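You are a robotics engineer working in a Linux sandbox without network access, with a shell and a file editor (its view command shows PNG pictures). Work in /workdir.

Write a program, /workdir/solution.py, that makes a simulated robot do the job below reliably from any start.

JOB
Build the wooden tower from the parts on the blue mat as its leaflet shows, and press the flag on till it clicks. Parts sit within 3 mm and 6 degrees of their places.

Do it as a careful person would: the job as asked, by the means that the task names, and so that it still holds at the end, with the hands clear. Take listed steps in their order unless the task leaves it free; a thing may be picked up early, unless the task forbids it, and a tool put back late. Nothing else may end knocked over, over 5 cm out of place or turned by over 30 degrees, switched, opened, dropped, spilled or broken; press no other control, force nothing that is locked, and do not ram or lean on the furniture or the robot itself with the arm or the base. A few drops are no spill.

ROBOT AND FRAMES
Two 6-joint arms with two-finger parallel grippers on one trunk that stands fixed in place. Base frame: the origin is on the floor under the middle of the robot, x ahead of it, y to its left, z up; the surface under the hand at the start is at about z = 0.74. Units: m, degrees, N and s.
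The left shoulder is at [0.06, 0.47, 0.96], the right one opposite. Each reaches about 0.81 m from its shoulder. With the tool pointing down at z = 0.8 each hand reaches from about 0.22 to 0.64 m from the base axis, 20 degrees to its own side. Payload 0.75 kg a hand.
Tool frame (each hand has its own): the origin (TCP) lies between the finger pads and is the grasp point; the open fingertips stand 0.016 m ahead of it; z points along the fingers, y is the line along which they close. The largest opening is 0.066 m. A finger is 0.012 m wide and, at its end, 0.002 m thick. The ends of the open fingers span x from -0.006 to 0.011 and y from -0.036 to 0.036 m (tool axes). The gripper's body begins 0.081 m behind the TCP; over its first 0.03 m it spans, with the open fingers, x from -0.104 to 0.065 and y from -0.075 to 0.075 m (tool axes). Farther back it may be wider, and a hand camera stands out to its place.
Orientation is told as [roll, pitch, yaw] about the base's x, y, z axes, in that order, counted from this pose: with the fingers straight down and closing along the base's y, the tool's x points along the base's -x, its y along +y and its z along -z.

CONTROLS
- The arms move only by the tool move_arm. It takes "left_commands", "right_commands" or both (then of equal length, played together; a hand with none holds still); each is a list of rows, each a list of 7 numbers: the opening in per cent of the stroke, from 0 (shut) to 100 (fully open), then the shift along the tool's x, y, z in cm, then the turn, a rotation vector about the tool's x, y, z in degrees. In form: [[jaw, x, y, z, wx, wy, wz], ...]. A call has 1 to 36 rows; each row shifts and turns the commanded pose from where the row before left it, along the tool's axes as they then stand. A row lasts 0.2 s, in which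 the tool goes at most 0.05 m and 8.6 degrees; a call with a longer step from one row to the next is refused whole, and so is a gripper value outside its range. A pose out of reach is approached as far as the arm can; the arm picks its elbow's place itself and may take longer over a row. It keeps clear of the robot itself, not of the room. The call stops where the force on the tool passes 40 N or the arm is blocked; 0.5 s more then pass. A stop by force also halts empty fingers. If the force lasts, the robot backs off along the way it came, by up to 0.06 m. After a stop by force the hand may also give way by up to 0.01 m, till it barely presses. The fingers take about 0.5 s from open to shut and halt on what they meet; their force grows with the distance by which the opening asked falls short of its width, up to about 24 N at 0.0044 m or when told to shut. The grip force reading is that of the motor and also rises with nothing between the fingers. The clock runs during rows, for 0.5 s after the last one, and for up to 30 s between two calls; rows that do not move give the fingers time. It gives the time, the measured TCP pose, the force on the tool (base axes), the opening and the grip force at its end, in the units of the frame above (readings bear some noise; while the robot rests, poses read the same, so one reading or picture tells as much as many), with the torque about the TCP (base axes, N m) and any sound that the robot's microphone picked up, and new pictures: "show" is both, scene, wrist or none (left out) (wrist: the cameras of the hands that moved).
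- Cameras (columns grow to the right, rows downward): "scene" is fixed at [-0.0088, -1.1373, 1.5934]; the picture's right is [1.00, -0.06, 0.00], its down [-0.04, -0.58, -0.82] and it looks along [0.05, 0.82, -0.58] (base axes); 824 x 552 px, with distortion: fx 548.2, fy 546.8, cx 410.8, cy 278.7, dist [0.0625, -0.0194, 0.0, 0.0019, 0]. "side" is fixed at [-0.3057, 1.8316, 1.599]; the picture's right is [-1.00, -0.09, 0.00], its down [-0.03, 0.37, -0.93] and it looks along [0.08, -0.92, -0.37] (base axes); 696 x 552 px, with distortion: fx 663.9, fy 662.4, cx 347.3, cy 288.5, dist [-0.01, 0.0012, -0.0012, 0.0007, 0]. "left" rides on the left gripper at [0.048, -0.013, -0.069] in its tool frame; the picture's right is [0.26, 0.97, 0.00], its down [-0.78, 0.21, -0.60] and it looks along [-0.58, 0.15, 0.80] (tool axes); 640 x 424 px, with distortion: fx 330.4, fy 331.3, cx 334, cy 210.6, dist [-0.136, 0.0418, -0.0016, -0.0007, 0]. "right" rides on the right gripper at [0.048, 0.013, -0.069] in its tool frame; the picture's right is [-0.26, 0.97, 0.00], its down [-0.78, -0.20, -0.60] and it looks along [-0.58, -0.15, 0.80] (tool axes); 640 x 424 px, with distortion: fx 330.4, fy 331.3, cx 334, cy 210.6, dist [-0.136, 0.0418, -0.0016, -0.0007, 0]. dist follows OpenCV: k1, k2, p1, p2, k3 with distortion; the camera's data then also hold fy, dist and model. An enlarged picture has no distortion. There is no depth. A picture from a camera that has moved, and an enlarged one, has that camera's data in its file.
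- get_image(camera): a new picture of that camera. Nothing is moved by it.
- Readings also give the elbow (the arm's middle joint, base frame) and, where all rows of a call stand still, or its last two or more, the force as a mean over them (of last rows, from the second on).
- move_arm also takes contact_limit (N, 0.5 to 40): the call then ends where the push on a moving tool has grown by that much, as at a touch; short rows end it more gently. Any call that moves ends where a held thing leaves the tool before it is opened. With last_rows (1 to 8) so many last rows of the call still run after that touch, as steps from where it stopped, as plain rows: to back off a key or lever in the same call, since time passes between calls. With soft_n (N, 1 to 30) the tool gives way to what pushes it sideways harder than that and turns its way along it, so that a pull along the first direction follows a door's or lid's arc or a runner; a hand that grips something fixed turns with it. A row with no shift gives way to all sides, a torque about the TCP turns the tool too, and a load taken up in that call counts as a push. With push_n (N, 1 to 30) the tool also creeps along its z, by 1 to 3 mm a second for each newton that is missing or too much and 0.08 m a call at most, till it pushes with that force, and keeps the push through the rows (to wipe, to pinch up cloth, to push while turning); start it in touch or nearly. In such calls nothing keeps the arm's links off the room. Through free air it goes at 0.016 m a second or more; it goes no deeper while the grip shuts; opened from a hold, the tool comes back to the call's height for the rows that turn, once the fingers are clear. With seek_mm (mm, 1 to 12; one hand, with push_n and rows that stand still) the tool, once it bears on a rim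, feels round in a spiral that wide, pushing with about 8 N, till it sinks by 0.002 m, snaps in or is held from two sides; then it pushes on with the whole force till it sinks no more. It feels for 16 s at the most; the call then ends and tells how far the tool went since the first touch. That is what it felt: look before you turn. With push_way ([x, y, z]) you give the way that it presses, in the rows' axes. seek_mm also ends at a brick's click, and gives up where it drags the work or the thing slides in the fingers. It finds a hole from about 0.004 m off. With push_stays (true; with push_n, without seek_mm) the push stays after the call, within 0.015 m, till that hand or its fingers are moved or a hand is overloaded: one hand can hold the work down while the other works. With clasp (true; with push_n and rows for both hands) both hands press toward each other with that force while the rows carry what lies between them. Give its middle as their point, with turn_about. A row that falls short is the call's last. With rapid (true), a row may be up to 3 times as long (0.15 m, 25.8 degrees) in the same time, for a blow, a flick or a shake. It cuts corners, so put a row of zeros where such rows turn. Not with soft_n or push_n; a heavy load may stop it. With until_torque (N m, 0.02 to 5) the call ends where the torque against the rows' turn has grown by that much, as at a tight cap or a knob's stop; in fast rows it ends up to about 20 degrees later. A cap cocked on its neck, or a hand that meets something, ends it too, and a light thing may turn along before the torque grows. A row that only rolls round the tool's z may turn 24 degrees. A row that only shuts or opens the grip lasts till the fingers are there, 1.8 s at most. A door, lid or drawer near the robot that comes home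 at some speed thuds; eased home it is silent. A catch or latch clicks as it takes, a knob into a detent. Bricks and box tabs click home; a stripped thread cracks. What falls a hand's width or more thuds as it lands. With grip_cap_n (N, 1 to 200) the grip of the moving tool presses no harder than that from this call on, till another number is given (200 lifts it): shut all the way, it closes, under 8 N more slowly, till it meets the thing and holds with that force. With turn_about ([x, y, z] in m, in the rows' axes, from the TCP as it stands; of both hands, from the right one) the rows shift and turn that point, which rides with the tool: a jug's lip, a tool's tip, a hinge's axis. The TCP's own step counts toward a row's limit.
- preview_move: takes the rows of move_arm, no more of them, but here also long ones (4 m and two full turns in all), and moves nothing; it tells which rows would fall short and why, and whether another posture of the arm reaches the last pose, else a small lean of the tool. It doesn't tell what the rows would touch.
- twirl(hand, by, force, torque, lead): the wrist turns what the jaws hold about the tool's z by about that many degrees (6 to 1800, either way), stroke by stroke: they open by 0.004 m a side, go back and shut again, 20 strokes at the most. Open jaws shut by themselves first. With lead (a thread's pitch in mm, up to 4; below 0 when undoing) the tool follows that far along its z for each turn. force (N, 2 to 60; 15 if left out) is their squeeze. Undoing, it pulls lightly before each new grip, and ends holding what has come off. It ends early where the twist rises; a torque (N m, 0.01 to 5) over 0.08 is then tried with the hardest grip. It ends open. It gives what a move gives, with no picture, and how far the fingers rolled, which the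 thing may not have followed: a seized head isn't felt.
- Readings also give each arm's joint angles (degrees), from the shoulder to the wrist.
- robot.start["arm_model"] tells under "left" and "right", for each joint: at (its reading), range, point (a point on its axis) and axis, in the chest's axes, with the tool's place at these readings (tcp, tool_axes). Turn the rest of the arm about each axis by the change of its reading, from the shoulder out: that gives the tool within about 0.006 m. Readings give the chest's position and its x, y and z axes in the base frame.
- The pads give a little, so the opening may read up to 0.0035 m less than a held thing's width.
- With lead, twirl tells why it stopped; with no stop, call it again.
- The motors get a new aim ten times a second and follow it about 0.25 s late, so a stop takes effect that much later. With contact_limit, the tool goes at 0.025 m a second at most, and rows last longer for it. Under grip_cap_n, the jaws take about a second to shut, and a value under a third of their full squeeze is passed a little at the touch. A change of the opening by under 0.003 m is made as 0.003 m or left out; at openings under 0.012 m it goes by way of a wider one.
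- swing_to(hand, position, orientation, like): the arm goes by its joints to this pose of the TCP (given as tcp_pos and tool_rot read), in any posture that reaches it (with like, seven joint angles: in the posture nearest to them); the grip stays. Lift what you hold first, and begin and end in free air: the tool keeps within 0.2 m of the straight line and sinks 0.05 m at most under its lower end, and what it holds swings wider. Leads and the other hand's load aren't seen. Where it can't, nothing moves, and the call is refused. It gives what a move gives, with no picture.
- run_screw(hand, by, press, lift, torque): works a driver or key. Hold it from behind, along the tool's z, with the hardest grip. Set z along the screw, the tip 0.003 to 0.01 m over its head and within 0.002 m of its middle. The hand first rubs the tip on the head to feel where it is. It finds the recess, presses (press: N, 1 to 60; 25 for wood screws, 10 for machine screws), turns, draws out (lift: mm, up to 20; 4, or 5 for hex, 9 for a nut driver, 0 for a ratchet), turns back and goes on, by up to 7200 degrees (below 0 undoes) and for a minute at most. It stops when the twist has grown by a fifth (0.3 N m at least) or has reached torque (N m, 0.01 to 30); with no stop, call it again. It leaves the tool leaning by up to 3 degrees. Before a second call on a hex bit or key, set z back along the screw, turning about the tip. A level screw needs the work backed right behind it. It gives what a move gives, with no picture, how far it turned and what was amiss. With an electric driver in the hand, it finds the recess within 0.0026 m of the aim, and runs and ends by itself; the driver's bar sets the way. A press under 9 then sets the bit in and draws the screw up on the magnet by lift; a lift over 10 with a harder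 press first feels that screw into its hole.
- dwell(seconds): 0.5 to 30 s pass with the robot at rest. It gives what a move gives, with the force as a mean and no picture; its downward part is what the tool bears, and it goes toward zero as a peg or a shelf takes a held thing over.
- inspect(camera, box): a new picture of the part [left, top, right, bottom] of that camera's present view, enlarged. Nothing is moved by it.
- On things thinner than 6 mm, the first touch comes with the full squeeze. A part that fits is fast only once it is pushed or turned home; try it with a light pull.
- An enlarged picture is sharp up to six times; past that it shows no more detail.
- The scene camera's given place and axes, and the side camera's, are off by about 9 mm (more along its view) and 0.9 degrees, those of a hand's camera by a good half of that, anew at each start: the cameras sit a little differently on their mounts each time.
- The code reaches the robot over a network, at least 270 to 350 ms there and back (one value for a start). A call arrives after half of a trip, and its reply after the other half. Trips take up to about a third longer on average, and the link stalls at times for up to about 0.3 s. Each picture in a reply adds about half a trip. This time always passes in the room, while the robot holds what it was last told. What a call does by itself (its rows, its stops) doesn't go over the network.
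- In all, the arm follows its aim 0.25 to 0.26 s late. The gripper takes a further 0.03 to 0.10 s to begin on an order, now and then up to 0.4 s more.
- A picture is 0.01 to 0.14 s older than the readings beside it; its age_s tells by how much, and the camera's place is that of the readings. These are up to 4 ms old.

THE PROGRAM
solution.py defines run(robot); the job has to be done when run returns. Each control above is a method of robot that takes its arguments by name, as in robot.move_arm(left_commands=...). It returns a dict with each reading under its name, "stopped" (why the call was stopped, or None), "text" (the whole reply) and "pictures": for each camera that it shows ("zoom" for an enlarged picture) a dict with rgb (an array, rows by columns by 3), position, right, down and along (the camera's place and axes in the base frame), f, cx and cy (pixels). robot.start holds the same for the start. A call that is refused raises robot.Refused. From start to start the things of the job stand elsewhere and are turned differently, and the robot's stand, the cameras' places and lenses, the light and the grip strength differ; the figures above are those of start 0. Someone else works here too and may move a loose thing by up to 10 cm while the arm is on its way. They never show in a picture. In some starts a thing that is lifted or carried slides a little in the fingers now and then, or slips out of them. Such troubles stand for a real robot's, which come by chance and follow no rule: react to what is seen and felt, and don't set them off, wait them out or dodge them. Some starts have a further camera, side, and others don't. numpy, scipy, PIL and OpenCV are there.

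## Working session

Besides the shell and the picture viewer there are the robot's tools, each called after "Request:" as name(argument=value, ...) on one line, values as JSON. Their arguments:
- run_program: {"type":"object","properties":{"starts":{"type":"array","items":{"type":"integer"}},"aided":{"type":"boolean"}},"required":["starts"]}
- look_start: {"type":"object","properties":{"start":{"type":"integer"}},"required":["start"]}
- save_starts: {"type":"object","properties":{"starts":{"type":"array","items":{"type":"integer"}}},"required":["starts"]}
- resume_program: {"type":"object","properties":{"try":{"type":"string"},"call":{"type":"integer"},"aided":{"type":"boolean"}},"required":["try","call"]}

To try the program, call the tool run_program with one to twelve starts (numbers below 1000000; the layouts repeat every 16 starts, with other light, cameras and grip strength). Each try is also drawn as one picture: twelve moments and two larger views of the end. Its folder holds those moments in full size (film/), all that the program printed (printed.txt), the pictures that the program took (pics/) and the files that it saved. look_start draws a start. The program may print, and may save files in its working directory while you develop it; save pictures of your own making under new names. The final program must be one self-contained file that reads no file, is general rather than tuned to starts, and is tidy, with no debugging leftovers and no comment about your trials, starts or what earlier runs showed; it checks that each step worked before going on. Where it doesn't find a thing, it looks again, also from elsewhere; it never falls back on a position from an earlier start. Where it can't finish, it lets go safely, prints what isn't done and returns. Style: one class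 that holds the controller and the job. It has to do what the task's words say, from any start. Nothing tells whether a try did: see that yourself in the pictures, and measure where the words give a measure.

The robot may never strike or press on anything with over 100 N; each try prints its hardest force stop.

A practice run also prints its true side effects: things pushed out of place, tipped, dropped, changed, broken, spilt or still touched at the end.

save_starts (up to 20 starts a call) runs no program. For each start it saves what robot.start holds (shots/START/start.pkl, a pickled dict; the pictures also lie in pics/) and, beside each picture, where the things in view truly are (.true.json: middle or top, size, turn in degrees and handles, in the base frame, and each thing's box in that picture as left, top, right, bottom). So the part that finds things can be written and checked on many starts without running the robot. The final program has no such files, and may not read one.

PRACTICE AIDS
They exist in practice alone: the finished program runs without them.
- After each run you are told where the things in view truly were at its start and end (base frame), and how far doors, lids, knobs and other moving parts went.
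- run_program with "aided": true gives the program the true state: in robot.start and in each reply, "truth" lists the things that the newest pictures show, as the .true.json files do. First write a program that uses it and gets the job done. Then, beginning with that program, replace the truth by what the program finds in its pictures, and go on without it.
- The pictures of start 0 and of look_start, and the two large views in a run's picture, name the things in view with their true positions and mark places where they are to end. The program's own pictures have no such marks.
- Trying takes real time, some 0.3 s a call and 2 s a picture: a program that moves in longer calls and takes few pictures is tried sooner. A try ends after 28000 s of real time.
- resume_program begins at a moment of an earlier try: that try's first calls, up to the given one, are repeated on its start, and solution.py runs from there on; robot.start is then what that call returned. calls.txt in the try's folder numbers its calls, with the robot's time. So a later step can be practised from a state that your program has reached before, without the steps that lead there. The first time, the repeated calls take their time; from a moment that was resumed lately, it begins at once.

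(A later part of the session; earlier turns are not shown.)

```bash
cd /workdir; cat src/d_plan.py src/e_ctrl.py src/f_look.py
```

```text
# ---------------------------------------------------------------- grasps and free room

TABLE, NEAR_EDGE = 740.0, 235
PAD = np.array([3.5, 0, 13])
STAND_OFF = 36
STOP_EFFORT = 5
MAP_CORNER, MAP_SIZE = np.array([100, -700]), np.array([800, 1400])
HAND_BOXES = [((-39, -79, -100), (30, 79, -69)), ((-42, -29, -132), (19, 29, -82)), ((-116, -28, -137), (-40, 28, -89)),
              ((37, -28, -94), (67, 28, -64)), ((-39, -39, -240), (39, 39, -130))]


def shell(low, high, spacing):
    """Points on the faces of a box."""
    points = grid(*(np.linspace(a, b, 2 + int((b - a) / spacing)) for a, b in zip(low, high)))
    return points[((points == low) | (points == high)).any(1)]


def skin(solid):
    """Points on the faces of a solid that is given by two rings of four corners."""
    u, v, w = grid(np.linspace(0, 1, 4), (0, 1), np.linspace(0, 1, 6)).T
    ring = np.c_[(1 - u) * (1 - v), u * (1 - v), u * v, (1 - u) * v]
    return np.c_[ring * (1 - w[:, None]), ring * w[:, None]] @ solid


FINGER_POINTS = np.concatenate([skin(solid) for shape in FINGERS.values() for solid in shape.solids])
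HAND_POINTS = np.concatenate([FINGER_POINTS] + [shell(*box, 16) for box in HAND_BOXES])
SPREADING = np.outer(np.repeat([-0.5, 0.5, 0], [len(FINGER_POINTS) // 2] * 2 + [len(HAND_POINTS) - len(FINGER_POINTS)]), Y)
FOREARM_POINTS = grid(np.arange(-280, 0, 14), (-33, 0, 33), (-33, 0, 33))


def hand_points(opening):
    return HAND_POINTS + np.multiply.outer(opening, SPREADING)


def arm_points(hand, q, carried):
    """Points on the forearm and points that ride with the tool, at the joint angles q."""
    _, wrist, tool = arm_poses(hand, q)
    return np.concatenate([apply(tool, carried), apply(wrist, FOREARM_POINTS)], -2)


def unblocked(shape, tools, square_on, widths, openings):
    """Those of the grasps whose open fingers get past the part itself."""
    openings, blocked = np.minimum(openings, FULL_OPENING), False
    fingers, corners = hand_points(openings)[:, :len(FINGER_POINTS)], shape.points[shape.kind != PRINTED][::3]
    for back in (0, 8, 18):
        blocked |= within(shape, apply(tools, fingers - back * Z), 1).any(1)
        for side, digit in FINGERS.items():
            at = tools @ pose(np.outer(side * openings / 2, Y) - back * Z)
            blocked |= within(digit, apply(inv(at), corners), 1).any(1)
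    free = ~blocked
    return Record(tools=tools[free], square_on=square_on[free], widths=widths[free], openings=openings[free])


def make_grasps(shape, *pinches):
    """Tool poses in a part's axes. A pinch is a point, the line along which the fingers close, and the width there."""
    tools, widths = [], []
    about = spin(Y, np.arange(0, 360, 10) * DEG)[:, None] @ POINTING_DOWN @ spin(Z, np.array([0, np.pi])) @ pose(-PAD)
    lowest = apply(about, FINGER_POINTS[FINGER_POINTS[:, 2] > 15])[..., 2].min(-1)
    about = pose(np.multiply.outer((lowest[0, 0] - lowest).clip(0), Z)) @ about
    for point, line, width in pinches:
        frame = pose(point, Rotation.align_vectors([line], [Y])[0].as_rotvec())
        tools += list((shape.alike[:, None, None] @ frame @ about).reshape(-1, 4, 4))
        widths += [width] * (len(tools) - len(widths))
    keep = np.unique(np.round(tools, 3) + 0.0, axis=0, return_index=True)[1]
    tools, widths = np.array(tools)[keep], np.array(widths)[keep]
    return unblocked(shape, tools, tools, widths, widths + 10)


def twisted_grasps(name, at, degrees):
    """A resting part's grasps, twisted about the vertical. The part turns square to the fingers as they shut."""
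    grasps, twists = GRASPS[name], np.outer([-degrees, degrees], np.r_[0, 0, 0, DEG * Z])
    tools = inv(at) @ nudge((at @ grasps.tools)[:, None], twists, PAD).reshape(-1, 4, 4)
    square_on, widths = (np.repeat(values, 2, axis=0) for values in (grasps.tools, grasps.widths))
    return unblocked(SHAPES[name], tools, square_on, widths, widths + 12 + (widths + 20) * degrees * DEG / 2)


def leaning(point, lean, width):
    return [(point, np.r_[axis[:2] * np.cos(lean), -np.sin(lean)], width) for axis in (X, Y)]


def all_round(height, width, degrees):
    return [((0, 0, height), (np.cos(angle), np.sin(angle), 0), width) for angle in np.array(degrees) * DEG]


PINCHES = {
    "base": [((0, 70.7, 12), Y, 8.6), ((49, 70.2, 12), Y, 9.6), ((-49, 70.2, 12), Y, 9.6)],
    "large leg": leaning((8.7, 8.7, 42), 18 * DEG, 25),
    "arch": [((0, 0, 38), Y, 11.8), ((0, 0, 19), X, 54), ((21.7, 0, 19), X, 9.8), ((20, 0, 26), (0.92, 0, 0.39), 9.4)],
    "large deck": [((0, 31.5, 5.5), Y, 37)],
    "small leg": leaning((5, 5, 32), 15 * DEG, 16),
    "small deck": [((0, 0, 5.5), Y, 58)],
    "wide shaft": [((0, 0, 28), Y, 30)],
    "middle shaft": [((0, 0, 24), Y, 23)],
    "narrow shaft": [((0, 0, 21), Y, 18)],
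    "cabin": [((0, 0, 7.5), Y, 26)],
    "dome": all_round(7.5, 19, range(0, 90, 30)),
    "flag": all_round(6.5, 14, range(-80, 81, 20)),
}
GRASPS = {name: make_grasps(SHAPES[name], *pinches) for name, pinches in PINCHES.items()}


def onward_rests(name, at):
    """How a part may be set down on its way: upright or, if it is not, as it lies."""
    return RESTS[name][:1] + [grounded(SHAPES[name], at)] * int(at[2, 2] < 0.9)


def level(t):
    """The upright pose on the table that is nearest to t."""
    return pose([*t[:2, 3], TABLE], heading(t) * Z)


def settled(t):
    """The level pose in place of one that is nearly so."""
    return level(t) if t[2, 2] > np.cos(4 * DEG) and abs(t[2, 3] - TABLE) < 6 else t


def sits(miss, depth):
    """Whether a part that is off its place by this offset is in a seat of that depth."""
    return (abs(miss) < [2.6, 2.6, depth / 2 + 0.7, 4 * DEG, 4 * DEG, 5 * DEG]).all()


def varied(costs, part):
    """Costs with a scatter that grows with a part's failures, so that another way gets its turn."""
    return costs + part.failures * np.random.default_rng(part.failures).random(costs.shape)


def cells(points):
    return tuple(np.moveaxis((points[..., :2] - MAP_CORNER).clip(0, MAP_SIZE - 1).astype(int), -1, 0))


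def height_map(bodies, floor, margin):
    """The height of what stands on each square millimetre, with all bodies grown by the margin."""
    heights = np.full(MAP_SIZE, floor, "f4")
    for shape, at in bodies:
        for solid, planes in zip(shape.solids, shape.planes @ inv(at)):
            rows, columns = (slice(max(c.min() - int(margin) - 1, 0), c.max() + int(margin) + 2) for c in cells(apply(at, solid)))
            patch = heights[rows, columns]
            x, y = np.indices(patch.shape)[..., None] + (MAP_CORNER + [rows.start, columns.start] + 0.5)[:, None, None, None]
            upward = planes[:, 2] > -1e-6
            levels = (margin - planes[:, 3] - x * planes[:, 0] - y * planes[:, 1]) / np.where(upward, planes[:, 2] + 2e-6, planes[:, 2])
            top = levels[..., upward].min(2)
            np.maximum(patch, top * (top > levels[..., ~upward].max(2)), out=patch)
    return heights


def intrusion(heights, points):
    """How far the deepest of a set of points lies under the heights."""
    return (heights[cells(points)] - points[..., 2]).max(-1)


def on_table(view, mask):
    """A mask of a picture as a map of the table."""
    spots = grid(*(corner + np.arange(size) for corner, size in zip(MAP_CORNER, MAP_SIZE)), [TABLE])
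    return cv2.remap(mask.astype(np.uint8), project(view, spots)[0].astype("f4").reshape(*MAP_SIZE, 2), None, cv2.INTER_NEAREST) > 0


def outline(points):
    """The map's cells in the convex hull of the points."""
    hull = cv2.convexHull(np.transpose(cells(points)[::-1]).astype(np.int32).copy())
    return cv2.fillConvexPoly(np.zeros(MAP_SIZE, np.uint8), hull, 1) > 0


def distance_from(taken):
    return cv2.distanceTransform((~taken).astype(np.uint8), cv2.DIST_L2, 5)


# ---------------------------------------------------------------- the controller and the job

FRICTION = np.array([0.33, 0.26, 0.25, 0.08, 0.07, 0.28]) * DEG
COMPLIANCE = np.array([0, 1, 1.1, 6, 1.8, 0]) * DEG / 100
STIFFNESS = np.array([200, 350, 430, 50, 120, 25]) * 1000.0
PARKED = np.array([0, -12, 100, 0, 92, 0]) * DEG
SIGHT_LINE = unit(np.array([0, -0.3, 1]))
MOST_ACTIONS, MOST_SETBACKS = 200, 25
QUARTER_TURNS = spin(Z, np.arange(4) * np.pi / 2)

# The leaflet's steps: the part, its seats on the base, the parts that carry it, and how deep it engages.
LEAFLET = [Record(name=name, seats=QUARTER_TURNS[:count] @ pose(seat), below=below, depth=depth) for name, count, seat, below, depth in (
    ("large leg", 4, (-49, -49, 8), "base", 6),
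    ("arch", 4, (0, -60, 8), "base", 6),
    ("large deck", 1, (0, 0, 68), "large leg", 6),
    ("small leg", 4, (-27, -27, 75), "large deck", 5),
    ("small deck", 1, (0, 0, 121), "small leg", 6),
    ("wide shaft", 1, (0, 0, 128), "small deck", 5),
    ("middle shaft", 1, (0, 0, 170), "wide shaft", 8),
    ("narrow shaft", 1, (0, 0, 208), "middle shaft", 8),
    ("cabin", 1, (0, 0, 242), "narrow shaft", 8),
    ("dome", 1, (0, 0, 254), "cabin", 7),
    ("flag", 1, (0, 0, 271), "dome", 6))]

# Where the hands look over the table, and what they look for: how the parts may lie, within what spread,
# and the least score that is believed.
WIDE_STATIONS = [(370, 135), (370, 355), (590, 355), (590, 135)]
CLOSE_STATIONS = [(x, y) for x, ys in ((310, (70, 240, 410)), (470, (430, 250, 70)), (650, (80, 250, 420))) for y in ys]
LAID_OUT = Record(rests=lambda name: RESTS[name][1:3] if name == "flag" else RESTS[name][:1],
                  spread=[2, 2, 2, 0.01, 0.01, 0.05], least=0.68)
FALLEN = Record(rests=RESTS.get, spread=[2, 2, 2, 0.05, 0.05, 0.05], least=0.64)
LEANING = Record(rests=lambda name: RESTS[name] + tipped(SHAPES[name], RESTS[name], (20, 40), 6),
                 spread=[3, 3, 4, 0.12, 0.12, 0.12], least=0.6)


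def sag(hand, q):
    """By how much the joints must be aimed beyond q to bear the arm's weight there."""
    frames = arm_poses(hand, q[..., None, :] + 1e-6 * np.eye(7, 6))
    energy = sum(share * frame[..., 2, 3] for share, frame in zip((0.17, 0.105, 0.065), frames))
    return COMPLIANCE * (energy[..., :6] - energy[..., 6:]) / 1e-6


def new_part(name):
    """A part has a pose while its place on the table is known, and a seat once it is in the tower."""
    return Record(name=name, shape=SHAPES[name], pose=None, seat=None, failures=0)


class TowerBuilder:
    """Every check that fails raises a RuntimeError; the job then goes on from what the cameras show."""

    def __init__(self, robot):
        self.robot = robot
        self.arms = {hand: Record(hand=hand, error=np.zeros(6), bias=np.zeros(6), friction=FRICTION.copy(), aim=None,
                                  jaw=FULL_OPENING, held=None, parked=True) for hand in HANDS}
        self.base, self.parts = new_part("base"), [new_part(step.name) for step in LEAFLET for _ in step.seats]
        self.base.seat = np.eye(4)
        self.blue, self.clutter = np.zeros(MAP_SIZE, bool), np.full(MAP_SIZE, TABLE, "f4")
        self.mat = self.site = self.lost_at = None
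        self.base_lost = self.search_due = self.audit_due = self.clicked = False
        self.note(robot.start)

    # ------------------------------------------------------------ what stands where

    def built(self):
        return [part for part in self.parts if part.seat is not None]

    def loose(self, but=None):
        return [part for part in self.parts if part.pose is not None and part is not but]

    def missing(self):
        return [part for part in self.parts if part.pose is None and part.seat is None
                and all(arm.held is not part for arm in self.arms.values())]

    def perched(self):
        """The loose parts that lie on the tower, the highest first."""
        back = inv(self.base.pose)
        parts = [part for part in self.loose() if abs(centre_of(part.shape, back @ part.pose)[:2]).max() < 75]
        return sorted(parts, key=lambda part: -part.pose[2, 3])

    def tower(self, but=None):
        parts = [self.base] + self.built() if self.base.pose is not None else []
        return [(part.shape, self.base.pose @ part.seat) for part in parts if part is not but]

    def bodies(self, but=None):
        return self.tower(but) + [(part.shape, part.pose) for part in self.loose(but)]

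    def lose(self, part, at):
        """Notes that a part, or the base, is no longer at this pose and has to be looked for."""
        if part is self.base:
            self.base_lost, self.site = True, None
        else:
            part.pose, self.lost_at, self.search_due = None, np.r_[at[:2, 3], TABLE], True

    def airspace(self):
        """The heights that a travelling hand keeps above."""
        return np.maximum(height_map(self.bodies(), TABLE, 18), self.clutter)

    # ------------------------------------------------------------ moving

    def note(self, reading):
        for hand, arm in self.arms.items():
            arm.q, arm.opening = read_joints(reading, hand), reading[hand + "_width"] * 1000
        holds_flag = any(arm.held and arm.held.name == "flag" for arm in self.arms.values())
        self.clicked |= holds_flag and any(word in reading.get("heard", "") for word in ("snap", "click"))
        self.reading = reading
        return reading

    def tool(self, arm):
        """Where the tool truly is."""
        return forward(arm.hand, arm.q + arm.error)

    def joints(self, arm, tool):
        """The readings at which the tool truly has this pose."""
        return backward(arm.hand, tool) - arm.error

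    def reachable(self, arm, tools):
        """Like joints, for poses that the tool is about to take."""
        q = self.joints(arm, tools)
        if joint_room(q).min() < -5 * DEG:
            raise RuntimeError(f"the {arm.hand} hand cannot reach that far")
        return q

    def anchor(self, arm):
        """Makes the commanded pose, from which all rows count, a known one."""
        arm.aim = arm.q + sag(arm.hand, arm.q) + arm.bias
        aim = forward(arm.hand, arm.aim)
        turn = Rotation.from_rotvec(rotvec(aim @ POINTING_DOWN)).as_euler("xyz", degrees=True)
        self.note(self.robot.swing_to(hand=arm.hand, position=(aim[:3, 3] / 1000).tolist(), orientation=turn.tolist()))

    def send(self, arm, aims):
        """Leads the commanded pose through these joint angles, a row for each or as many as it takes."""
        path = [arm.aim]
        for aim in aims:
            step = offset(*forward(arm.hand, np.array([path[-1], aim])))
            count = max(np.linalg.norm(step[:3]) / 45, np.linalg.norm(step[3:]) / (8 * DEG), 1)
            path += list(np.linspace(path[-1], aim, int(np.ceil(count)) + 1)[1:])
        poses = forward(arm.hand, np.array(path))
        steps = inv(poses[:-1]) @ poses[1:]
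        rows = np.c_[np.full(len(steps), 100 * arm.jaw / FULL_OPENING).clip(0, 100), steps[:, :3, 3] / 10, rotvec(steps) / DEG]
        for some in np.array_split(rows, -(-len(rows) // 36)):
            stopped = self.note(self.robot.move_arm(**{arm.hand + "_commands": some.tolist()}))["stopped"]
            if stopped:
                break
        arm.aim = arm.q if stopped else path[-1]
        if arm.held and arm.opening < 3:
            part, arm.held = arm.held, None
            self.lose(part, self.tool(arm))
            raise RuntimeError(f"the {part.name} has slipped out")
        if stopped:
            raise RuntimeError(stopped)

    def follow(self, arm, path, free=True):
        """Moves through these readings, aiming beyond them by the sag and the friction of each joint.

        In free air, what the arm falls short by improves the aim of the next move.
        """
        path = np.r_[[arm.q], path]
        way = np.sign(np.diff(path, axis=0)) * (np.ptp(path, axis=0) > 0.03 * DEG)
        weight = sag(arm.hand, path)
        aims = path + weight + arm.bias + (arm.friction + 0.38 * abs(weight)) * np.r_[0.8 * way[:1], way]
        self.send(arm, np.r_[aims, aims[-1:]])
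        if free:
            short = (path[-1] - arm.q).clip(-0.4 * DEG, 0.4 * DEG) * (abs(path[-1] - path[0]) > 0.3 * DEG)
            arm.bias = np.clip(arm.bias + 0.15 * short, -DEG, DEG)
            arm.friction = np.clip(arm.friction + 0.1 * short * way[-1], -0.2 * DEG, 0.9 * DEG)

    def carried(self, arm):
        """Points on the hand and on what it holds, in the tool's axes."""
        points = hand_points(max(arm.jaw, arm.opening))
        return np.r_[points, apply(arm.in_hand, arm.held.shape.corners)] if arm.held else points

    def ascent(self, arm, q):
        """Readings that take the tool straight up from q, 20 mm a step. It tilts where it must to stay in reach."""
        path, start, weight = [q], forward(arm.hand, q + arm.error), np.array([1, 1, 1, 25, 25, 25])
        low, high = np.minimum(JOINT_LOW, q), np.maximum(JOINT_HIGH, q)
        for height in np.repeat(np.arange(20, 440, 20), 2):
            miss = offset(forward(arm.hand, q + arm.error), pose(height * Z) @ start)
            slope = np.r_[jacobian(arm.hand, q + arm.error) * weight[:, None], 3 * np.eye(6)]
            q = q + lsq_linear(slope, np.r_[miss * weight, np.zeros(6)], (low - q, high - q), "bvls").x
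            path.append(q)
        return np.array(path[::2])

    def travel(self, arm, tool, alone=True):
        """Takes the tool to a pose: straight up, over all that stands in the way, and straight down."""
        def deepest(heights, path):
            path = np.r_[path, (path[1:] + path[:-1]) / 2]
            return intrusion(heights, arm_points(arm.hand, path + arm.error, self.carried(arm))).max()

        for other in self.arms.values():
            if alone and other is not arm and not other.parked:
                self.park(other)
        ascents = [self.ascent(arm, q) for q in (arm.q, self.reachable(arm, tool))]
        levels, heights, routes = np.array([self.tool(arm)[2, 3], tool[2, 3]]), self.airspace(), []
        for top in levels.min() + np.arange(0, 420, 20):
            up, down = (ascent[:1 + max(0, round((top - level) / 20))] for ascent, level in zip(ascents, levels))
            length = np.linalg.norm(offset(*forward(arm.hand, np.array([up[-1], down[-1]])))[:3])
            share = np.linspace(0, 1, 3 + int(max(length / 30, abs(down[-1] - up[-1]).max() / (6 * DEG))))
            across = up[-1] + np.outer(share - 0.1 * np.sin(2 * np.pi * share), down[-1] - up[-1])
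            routes.append((deepest(heights, across), up, across, down[::-1]))
            if routes[-1][0] < 0:
                break
        _, up, across, down = min(routes, key=lambda route: route[0])
        if deepest(height_map(self.bodies(), 0, -2), np.r_[across[1:], down]) > 0:
            raise RuntimeError("the way is blocked")
        arm.parked = False
        self.follow(arm, np.r_[up[1:], across[int(len(up) == 1):], down[int(len(down) == 1):]])

    def stroke(self, arm, tool, pace=10.0, free=True):
        """Moves the tool along a straight line, by pace in each row."""
        start = self.tool(arm)
        step = offset(start, tool)
        count = int(np.ceil(max(np.linalg.norm(step[:3]) / pace, np.linalg.norm(step[3:]) / (5 * DEG), 1)))
        self.follow(arm, self.reachable(arm, nudge(start, np.outer(np.arange(1, count + 1) / count, step))), free)

    def settle(self, arm, tool, point, tolerance):
        """Strokes to a pose till the given point of the tool is there within the tolerances along x, y and z."""
        for _ in range(5):
            self.stroke(arm, tool, 6)
            if (abs(offset(self.tool(arm), tool, point)) < np.r_[tolerance, [1.2 * DEG] * 3]).all():
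                break

    def grip(self, arm, opening):
        arm.jaw = min(opening, FULL_OPENING)
        self.send(arm, [arm.aim] * 2)

    def park(self, arm):
        self.travel(arm, forward(arm.hand, PARKED), alone=False)
        arm.parked = True

    # ------------------------------------------------------------ looking

    def view(self, arm, picture):
        tool = self.tool(arm)
        return make_view(picture, tool @ arm.mount, fingers_at(tool, arm.opening))

    def snapshot(self, arm):
        return self.robot.get_image(camera=arm.hand)["pictures"][arm.hand]

    def enlarge(self, arm, box):
        return self.view(arm, self.robot.inspect(camera=arm.hand, box=[round(v) for v in box])["pictures"]["zoom"])

    def zoom(self, arm, points, margin):
        """An enlarged view that holds the points and a margin round them."""
        lens = self.robot.start["pictures"][arm.hand]
        size, local = np.array(lens["rgb"].shape[1::-1]), apply(inv(self.tool(arm) @ arm.mount), points)
        rays = np.concatenate([(local[:, :2] + side * margin) / local[:, 2:].clip(20) for side in (-1, 1)]).clip(-1.1, 1.1)
        bend = np.polyval([*lens["dist"][1::-1], 1], (rays ** 2).sum(1, keepdims=True))
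        pixels = (rays * bend * lens["f"] + [lens["cx"], lens["cy"]]).clip(0, size)
        half = size / 2 * max(*np.ptp(pixels, axis=0) / size, 1 / 6)
        middle = np.clip((pixels.min(0) + pixels.max(0)) / 2, half, size - half)
        return self.enlarge(arm, np.r_[middle - half, middle + half])

    def face(self, arm, target, distance, yaw=0, tilt=0):
        """Turns the camera to the target, with the tool as near to the wished yaw and tilt as can be.

        Tells whether there was a free place in reach for that.
        """
        yaws, tilts, sides = grid(np.arange(-90, 91, 15), np.arange(-20, 46, 5), np.arange(-30, 31, 10)).T * DEG
        ahead = apply(arm.mount, distance * SIGHT_LINE[None])[0]
        tools = pose(target) @ spin(Z, yaws) @ spin(Y, -tilts) @ spin(X, sides) @ POINTING_DOWN @ pose(-ahead)
        miss = rotvec(tools @ inv(spin(Z, yaw) @ spin(Y, -tilt) @ POINTING_DOWN))
        tools = tools[np.linalg.norm(miss * [1, 1, 0.4], axis=1).argsort()]
        arm.jaw, heights, joints = FULL_OPENING, self.airspace(), self.joints(arm, tools)
        for tool, q, slack in zip(tools, joints, joint_room(joints)):
            if slack > 4 * DEG and intrusion(heights, arm_points(arm.hand, q + arm.error, self.carried(arm))) < 0:
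                self.travel(arm, tool)
                return True
        return False

    # ------------------------------------------------------------ calibrating

    def find_mount(self, arm, pictures):
        """Finds where the camera sits on the hand, from the fingers in its pictures."""
        given, camera = self.robot.start["pictures"][arm.hand], np.eye(4)
        camera[:3] = np.c_[given["right"], given["down"], given["along"], np.array(given["position"]) * 1000]
        mount = inv(read_tool(self.robot.start, arm.hand)) @ pose(camera[:3, 3], rotvec(camera))
        view = make_view({**given, "rgb": np.mean([picture["rgb"] for picture in pictures], 0, "f4")}, mount)
        (far, far_at), (near, near_at) = fingers_at(np.eye(4), arm.opening)
        spread, attached = [5, 3.5, 5] + [0.4 * DEG] * 3, [(far, inv(near_at) @ far_at)]
        found = search(view, near, near_at, spread, attached=attached, tries=6)
        found = fit(view, near, near_at, spread, start=found.pose, attached=attached)
        arm.mount = near_at @ inv(found.pose) @ mount
        arm.lens = make_view(given, arm.mount)

    def first_sight(self, arm):
        """Finds the camera's mount, and the base, which may seem askew to an arm that is not calibrated."""
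        shape, pictures = SHAPES["base"], [self.robot.start["pictures"][arm.hand]]
        self.find_mount(arm, pictures)
        for x, y, yaw in ((540, -30, 0), (540, 0, 0.5), (560, 120, 0), (560, -160, 0), (420, 0, -0.5)):
            target = np.array([x, y, TABLE])
            self.face(arm, target, 440, yaw)
            pictures.append(self.snapshot(arm))
            if len(pictures) > 2:
                self.find_mount(arm, pictures)
                view = self.view(arm, pictures[-1])
                fits = [fit(view, shape, at, [20, 20, 20, 0.08, 0.08, 0.1], (5, 4, 3, 2, 1.5, 1, 1))
                        for at in candidates(view, shape, RESTS["base"][:1], target, 280, lambda spots: TABLE, 8)]
                found = max(fits, key=lambda f: f.score * (f.seen > 0.4))
                if found.score > 0.5:
                    return found
        raise RuntimeError("the base is nowhere to be seen")

    def adjust(self, sightings):
        """Finds the joint offsets, and the base's place, that best explain all sightings. Returns the misfit."""
        shape, start = SHAPES["base"], level(sightings[0].base)

        def unpack(x):
            return dict(zip(HANDS, x[:12].reshape(2, 6) * DEG)), start @ pose(x[12:15], x[15] * DEG * Z)

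        def misses(x):
            errors, base = unpack(x)
            return np.r_[np.ravel([s.weight @ offset(base, forward(s.hand, s.q + errors[s.hand]) @ s.seen, shape.centre)
                                   for s in sightings]), x / ([1, 1, 1, 3, 1.5, 3] * 2 + [99, 99, 0.7, 99])]

        result = least_squares(misses, np.zeros(16), loss="soft_l1", f_scale=2)
        errors, self.base.pose = unpack(result.x)
        for hand, arm in self.arms.items():
            arm.error = errors[hand]
        return result.cost / len(sightings)

    def calibrate(self):
        """Looks at the base from several sides with each hand, to learn how far the joint readings are off."""
        shape, sightings, misfit = SHAPES["base"], [], 0
        for arm, side in zip(self.arms.values(), (1, -1)):
            found = self.first_sight(arm)
            if sightings:
                found.pose = min(found.pose @ shape.alike, key=lambda at: abs(heading(at @ inv(self.base.pose))))
            for k, (distance, yaw, tilt) in enumerate([(0, 0, 0), (330, -45, 10), (250, -70, 25), (250, 0, 5), (280, 30, 25), (260, -40, -10)]):
                if k:
                    if not self.face(arm, self.base.pose[:3, 3], distance, side * yaw * DEG, tilt * DEG):
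                        continue
                    view = self.zoom(arm, apply(self.base.pose, shape.corners), 12)
                    found = search(view, shape, self.base.pose, [6, 6, 4, 0.015, 0.015, 0.03])
                    found = fit(view, shape, found.pose, [6, 6, 6, 0.03, 0.03, 0.03])
                if found.score > 0.5:
                    doubt = np.linalg.inv(found.information) + np.diag([0.7] * 3 + [0.2 * DEG] * 3) ** 2
                    sightings.append(Record(hand=arm.hand, q=arm.q, base=found.pose, seen=inv(self.tool(arm)) @ found.pose,
                                            weight=np.linalg.inv(np.linalg.cholesky(doubt))))
                    misfit = self.adjust(sightings)
        if misfit > 6 or min(sum(s.hand == hand for s in sightings) for hand in HANDS) < 4:
            raise RuntimeError("the sightings of the base do not agree")
```

```bash
cd /workdir; cat src/g_find.py src/h_plan.py
```

```text
    # ------------------------------------------------------------ finding the parts

    @staticmethod
    def keep_yaw(part, before, after):
        """The dome's yaw does not show from above, so a new sighting leaves it as it was."""
        return after @ spin(Z, heading(inv(after) @ before)) if part.name == "dome" else after

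    def close_look(self, arm, part, at, spread):
        """Fits a part near a pose, in an enlarged picture of that place."""
        view = self.zoom(arm, apply(at, part.shape.corners), 15)
        found = search(view, part.shape, at, spread, self.bodies(part))
        found.pose = self.keep_yaw(part, at, found.pose)
        return found

    def check(self, arm, part, spread):
        """Makes sure that a loose part, or the base, is still there, and sees exactly where."""
        found = self.close_look(arm, part, part.pose, spread)
        if found.score < 0.55:
            self.lose(part, part.pose)
            raise RuntimeError(f"the {part.name} is not where it was")
        part.pose = found.pose

    def check_held(self, arm, view=None):
        """Measures how the held part sits between the fingers, in which it may have slid. Tells whether that worked."""
        shape, tool = arm.held.shape, self.tool(arm)
        view = moved(view or self.zoom(arm, apply(tool @ arm.in_hand, shape.corners), 12), inv(tool))
        found = refit(view, shape, arm.in_hand, [0.8, 1, 0.8, 0.025, 0.012, 0.025], [4, 1, 4, 0.03, 0.15, 0.03],
                      [(body, inv(tool) @ at) for body, at in self.tower(arm.held)])
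        if found.score > 0.5:
            arm.in_hand = self.keep_yaw(arm.held, arm.in_hand, found.pose)
        return found.score > 0.5

    def review(self, arm, view):
        """Takes for missing whatever part should show in the view but is no longer there."""
        for part in self.loose():
            found = fit(view, part.shape, part.pose, [2, 2, 2, 0.02, 0.02, 0.05], cover=self.bodies(part))
            if found.seen > 0.7 and found.score < 0.55:
                found = self.close_look(arm, part, part.pose, [3, 3, 2, 0.02, 0.02, 0.05])
                part.pose = found.pose if found.score > 0.55 else None

    def identify(self, arm, target, reach, disorder):
        """Looks round the target for the missing parts, and keeps those that bear a closer look."""
        view = self.enlarge(arm, [174, 0, 494, 212])
        self.review(arm, view)
        view.cover += self.bodies()
        self.blue |= on_table(view, view.rgb[..., 2] > 1.22 * view.rgb[..., 0])
        levels = cv2.dilate(height_map([body for body in self.tower() if body[0].radius > 70], TABLE, 0), np.ones((21, 21)))
        names, guesses, spread = {part.name for part in self.missing()}, [], np.array(disorder.spread)
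        for name in sorted(names):
            shape, rests = SHAPES[name], disorder.rests(name)
            for at in candidates(view, shape, rests, target, reach, lambda spots: levels[cells(spots)], 6 + 12 // len(names)):
                found = fit(view, shape, at, 1.5 * spread, (2.5, 2, 1.4, 1))
                if found.score > 0.48 and found.seen > 0.55 and found.pose[0, 3] > NEAR_EDGE and wooden(view, shape, found.pose):
                    guesses.append(Record(name=name, shape=shape, pose=found.pose, score=found.score))
        guesses.sort(key=lambda guess: -guess.score - guess.shape.radius / 300)
        while guesses := [guess for guess in guesses if any(part.name == guess.name for part in self.missing())
                          and not any(overlap(guess, part) for part in self.loose())]:
            view = self.zoom(arm, apply(guesses[0].pose, guesses[0].shape.corners), 15)
            near = np.array([np.linalg.norm(offset(guesses[0].pose, guess.pose)[:3]) < 20 for guess in guesses])
            fits = [(guess.name, search(view, guess.shape, guess.pose, spread, self.bodies()))
                    for guess in itertools.compress(guesses, near)]
            name, found = max(fits, key=lambda entry: entry[1].score * (entry[1].seen > 0.55))
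            if found.score > disorder.least and found.seen > 0.55:
                next(part for part in self.missing() if part.name == name).pose = found.pose
            guesses = list(itertools.compress(guesses, ~near))

    def survey(self, stations, distance, yaw, disorder):
        """Each hand looks over its side of the table from these stations, as long as parts are missing."""
        for arm, side in zip(self.arms.values(), (1, -1)):
            for x, y in stations:
                target = np.array([x, side * y, TABLE])
                if (self.missing() or stations is WIDE_STATIONS) and self.face(arm, target, distance, side * yaw, 0.1):
                    self.identify(arm, target, 0.65 * distance, disorder)

    def nearest_arm(self, point):
        return min(self.arms.values(), key=lambda arm: np.linalg.norm(point - SHOULDER[arm.hand]))

    def look_round(self, target, disorder):
        """Looks for the missing parts near a target, from up to three sides."""
        arm = self.nearest_arm(target)
        for yaw, tilt in ((0, 0.1), (-1, 0.3), (1, 0.3)):
            if self.missing() and self.face(arm, target, 380, yaw, tilt):
                self.identify(arm, target, 150, disorder)

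    def find_missing(self, thorough=False):
        """Looks for the missing parts near the place where one was lost, and then over the whole table."""
        self.search_due = False
        for disorder, yaws in ((FALLEN, (0.3, -0.7)), (LEANING, (-0.3,)))[:1 + thorough]:
            if self.lost_at is not None:
                self.look_round(self.lost_at, disorder)
            for yaw in yaws:
                self.survey(CLOSE_STATIONS, 380, yaw, disorder)

    def find_base(self):
        """Finds the base again, with all that stands on it, after it has been moved."""
        before, shape = self.base.pose, self.base.shape
        arm, middle = self.nearest_arm(before[:3, 3]), before[:3, 3]
        for yaw in (0, -0.8, 0.8):
            if self.face(arm, middle, 450, yaw, 0.15):
                view = self.view(arm, self.snapshot(arm))
                fits = [fit(view, shape, at, [5, 5, 2, 0.01, 0.01, 0.1], (3, 2, 1.5, 1, 1),
                            cover=[(part.shape, at @ part.seat) for part in self.built()])
                        for at in [before] + candidates(view, shape, RESTS["base"][:1], middle, 150, lambda spots: TABLE, 8)]
                found = max(fits, key=lambda f: f.score * (f.seen > 0.25))
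                if found.score > 0.5:
                    self.base.pose = level(min(found.pose @ QUARTER_TURNS, key=lambda at: abs(heading(at @ inv(before)))))
                    self.base_lost = False
                    return
        raise RuntimeError("the base is nowhere to be seen")

    # ------------------------------------------------------------ checking the tower

    def examine(self, arm, parts):
        """Fits each of these parts of the tower in one picture, in the tower's own axes."""
        seats, back = [(part.shape, part.seat) for part in self.built()], inv(self.base.pose)
        view = self.zoom(arm, np.concatenate([apply(self.base.pose @ part.seat, part.shape.corners) for part in parts]), 10)
        view.cover += [(part.shape, part.pose) for part in self.loose()]
        tower = search(view, self.base.shape, self.base.pose, [3, 3, 2, 0.004, 0.004, 0.015], attached=seats)
        view = moved(view, inv(tower.pose))
        return [refit(view, part.shape, part.seat, [0.6, 0.6, 0.6, 0.015, 0.015, 0.02], [3, 3, 3, 0.1, 0.1, 0.1],
                      [(shape, back @ at) for shape, at in self.tower(part)]) for part in parts]

    def find_faults(self, parts):
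        """Looks at parts of the tower from the side, and from more sides while any seems amiss.

        Returns those that are, each with its pose, or with None if it is gone.
        """
        middle = np.mean([centre_of(part.shape, self.base.pose @ part.seat) for part in parts], 0)
        votes, poses = np.zeros(len(parts)), [None] * len(parts)
        for yaw, tilt in ((-0.9, 0.45), (-0.2, 0.3), (-1.4, 0.3)):
            for arm, side in zip(self.arms.values(), (1, -1)):
                fits = self.examine(arm, parts) if self.face(arm, middle, 310, side * yaw, tilt) else []
                for k, (part, found) in enumerate(zip(parts, fits)):
                    good = found.score > 0.5 and sits(offset(part.seat, found.pose), 5)
                    votes[k] += (found.seen > 0.25) * found.seen * (1 if good else -1)
                    if found.score > 0.6 and found.seen > 0.4 and not good:
                        poses[k] = self.base.pose @ found.pose
            if votes.min() >= 0:
                break
        return [(part, at) for part, at, vote in zip(parts, poses, votes) if vote < -0.6]

    def audit(self):
        """Checks the whole tower. What does not sit in its seat, and all above it, counts as loose again."""
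        lower, upper = ([part for part in self.built() if (part.seat[2, 3] > 125) == high] for high in (False, True))
        faults = self.find_faults([self.base] + lower) + (self.find_faults(upper) if upper else [])
        if any(part is self.base for part, _ in faults):
            self.lose(self.base, None)
            raise RuntimeError("the tower is not where it was")
        self.audit_due, lowest = False, min((part.seat[2, 3] for part, _ in faults), default=np.inf)
        for part in self.built():
            if part.seat[2, 3] > lowest:
                part.pose, part.seat = self.base.pose @ part.seat, None
        for part, at in faults:
            print(f"A {part.name} does not sit in its seat.")
            part.pose, part.seat = at, None
            if at is None:
                self.lose(part, self.base.pose)

    # ------------------------------------------------------------ planning

    def map_mat(self):
        """Outlines the mat. Off it, and away from the parts, other things may stand: the farther, the taller."""
        _, labels, sizes, _ = cv2.connectedComponentsWithStats(self.blue.astype(np.uint8))
        mat = np.argwhere(labels == 1 + sizes[1:, cv2.CC_STAT_AREA].argmax()) + MAP_CORNER
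        self.mat, x = outline(mat), MAP_CORNER[0] + np.arange(MAP_SIZE[0])[:, None]
        away = distance_from(self.mat | (height_map(self.bodies(), 0, 15) > 0) | (x < mat[:, 0].min()))
        self.clutter = (TABLE + np.minimum(1.3 * away, np.where(x > mat[:, 0].max(), 250, 130))).astype("f4")

    def room(self, but, margin):
        """Height maps of what the hand must keep off by the margin, and of what it had better keep off."""
        loose, tower = [(part.shape, part.pose) for part in self.loose(but)], self.tower(but)
        return Record(hard=np.maximum(height_map(loose, TABLE + margin - 1, margin + 1.5), height_map(tower, 0, margin)),
                      soft=height_map(loose + tower, TABLE, 8))

    def effort(self, room, tools, openings):
        """How awkward these tool poses are for either arm; infinite where they are out of reach or blocked."""
        costs, tilt = np.full((2, len(tools)), np.inf), np.arccos(np.clip(-tools[:, 2, 2], -1, 1))
        wrists = tools[:, :3, 3] - HAND_LENGTH * tools[:, :3, 2]
        for cost, arm in zip(costs, self.arms.values()):
            able = np.flatnonzero((tilt < 65 * DEG) & (np.linalg.norm(wrists - SHOULDER[arm.hand], axis=1) < 605))
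            if not len(able):
                continue
            q = self.joints(arm, np.array([tools[able], tools[able] @ pose(-STAND_OFF * Z), pose(40 * Z) @ tools[able]]))
            slack = joint_room(q).min(0)
            able, q, slack = (values[slack > 0.5 * DEG] for values in (able, q[0], slack))
            if not len(able):
                continue
            points = arm_points(arm.hand, q + arm.error, hand_points(openings[able]))
            depth = np.max([intrusion(room.hard, points - back * tools[able, None, :3, 2]) for back in (0, 12, 24, 36)], 0)
            nearness = intrusion(room.soft, points).clip(0, 10) / 5 + intrusion(self.clutter, points).clip(0) / 12
            cost[able] = np.where(depth > 0, np.inf, (tilt[able] / (30 * DEG)) ** 2 + 8 * DEG / slack + nearness)
        return costs

    def stops(self, part, rests, reserved=False):
        """Places on the mat, well clear of all else, for a part in each of these resting poses."""
        span = max(span_of(part.shape, rest) for rest in rests)
        clear = distance_from((height_map(self.bodies(part), 0, 0) > 0) | reserved) - span
        spots = grid(np.arange(280, 640, 10), np.arange(-450, 451, 10), [TABLE])
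        spots = spots[(distance_from(~self.mat)[cells(spots)] > 15) & (clear[cells(spots)] > 10)]
        merit = clear[cells(spots)].clip(0, 25) - abs(spots[:, 0] - 340) / 15 - abs(abs(spots[:, 1]) - 150) / 40
        chosen = []
        for spot in spots[np.argsort(-merit)]:
            if len(chosen) < 12 and all(np.linalg.norm(spot - other) > 45 for other in chosen):
                chosen.append(spot)
        turns = spin(Z, np.arange(0, 360, 20) * DEG)
        return np.array([pose(spot) @ turns @ rest for spot in chosen for rest in rests]).reshape(-1, 4, 4)

    def corridor(self, site):
        """What the base sweeps on its way to a site, and the loose parts that stand in it."""
        way = nudge(self.base.pose, np.outer(np.linspace(0, 1, 5), offset(self.base.pose, site)))
        swept = distance_from(outline(apply(way, square(150, 0)).reshape(-1, 3))) < 12
        return swept, [part for part in self.loose() if swept[cells(apply(part.pose, part.shape.points))].any()]

    def choose_site(self):
        """A place for the tower where both hands reach all seats, with few parts in the way."""
        yaw = np.round(heading(self.base.pose) / (np.pi / 2)) * np.pi / 2
        sites = pose(grid((355, 370, 385, 400, 415), (-20, 0, 20, 40, 60), [TABLE]), yaw * Z)
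        return min(sites, key=lambda site: len(self.corridor(site)[1]) + site[0, 3] / 25 + abs(site[1, 3] - 20) / 40)

    def plan(self, parts, goals, grasps, may_stop=False):
        """The first carry of the easiest way for one of the parts to one of the goals, by way of stops where need be.

        Returns None if there is no way.
        """
        def costs(room, poses, tools):
            return np.array([self.effort(room, at @ tools, grasps.openings) for at in poses]).reshape(-1, 2, len(tools))

        best, least = None, np.inf
        for with_stops in (False, True)[:1 + may_stop]:
            for part in parts:
                room, sunk = self.room(part, 2), max(0, TABLE - apply(part.pose, part.shape.corners)[:, 2].min())
                start = varied(costs(room, [pose(sunk * Z) @ part.pose], grasps.tools), part)
                if start.min() + with_stops * STOP_EFFORT >= least:
                    continue
                stops = self.stops(part, onward_rests(part.name, part.pose)) if with_stops else []
                to_go = finish = costs(room, goals, grasps.square_on)
                pause = costs(room, stops, grasps.square_on)
                for _ in range(2):
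                    onward = (pause + to_go.min(0, initial=np.inf)).min((1, 2), keepdims=True) + STOP_EFFORT
                    to_go = np.r_[finish, pause + onward]
                total = start + to_go
                if total.min(initial=np.inf) < least:
                    least, (target, hand, k) = total.min(), np.unravel_index(total.argmin(), total.shape)
                    best = Record(part=part, arm=self.arms[HANDS[hand]], grasp=grasps.tools[k], square_on=grasps.square_on[k],
                                  width=grasps.widths[k], opening=grasps.openings[k], effort=least,
                                  goal=[*goals, *stops][target], last=target < len(goals))
            if least < STOP_EFFORT + 2:
                break
        return best

    def makeshifts(self, part):
        """Plans that make a part easier to handle: to let it tip upright, or to fetch it with a twisted grasp."""
        for degrees in (20, 45, 70) if part.pose[2, 2] < 0.9 else ():
            goals = self.stops(part, tipped(part.shape, [np.eye(4)], [degrees], 4))
            yield self.plan([part], goals, GRASPS[part.name], may_stop=True)
        for degrees in (8, 16, 24, 32):
            goals = self.stops(part, onward_rests(part.name, part.pose)[-1:])
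            yield self.plan([part], goals, twisted_grasps(part.name, part.pose, degrees))

    def plan_carry(self, parts, goals):
        """Like plan, with a makeshift where there is no proper way."""
        best = self.plan(parts, goals, GRASPS[parts[0].name], may_stop=True)
        if best:
            return best
        for makeshift in filter(None, itertools.chain(*map(self.makeshifts, parts))):
            makeshift.last = False
            return makeshift
        raise LookupError(f"there is no way to carry the {parts[0].name}")

    def handiest(self, arm, goals):
        """The index of the goal at which the held part is most easily put down, or None if all are barred."""
        costs = self.effort(self.room(arm.held, -1), goals @ inv(arm.in_hand), np.full(len(goals), arm.opening + 10))
        costs = varied(costs[HANDS.index(arm.hand)], arm.held)
        return costs.argmin() if np.isfinite(costs).any() else None
```

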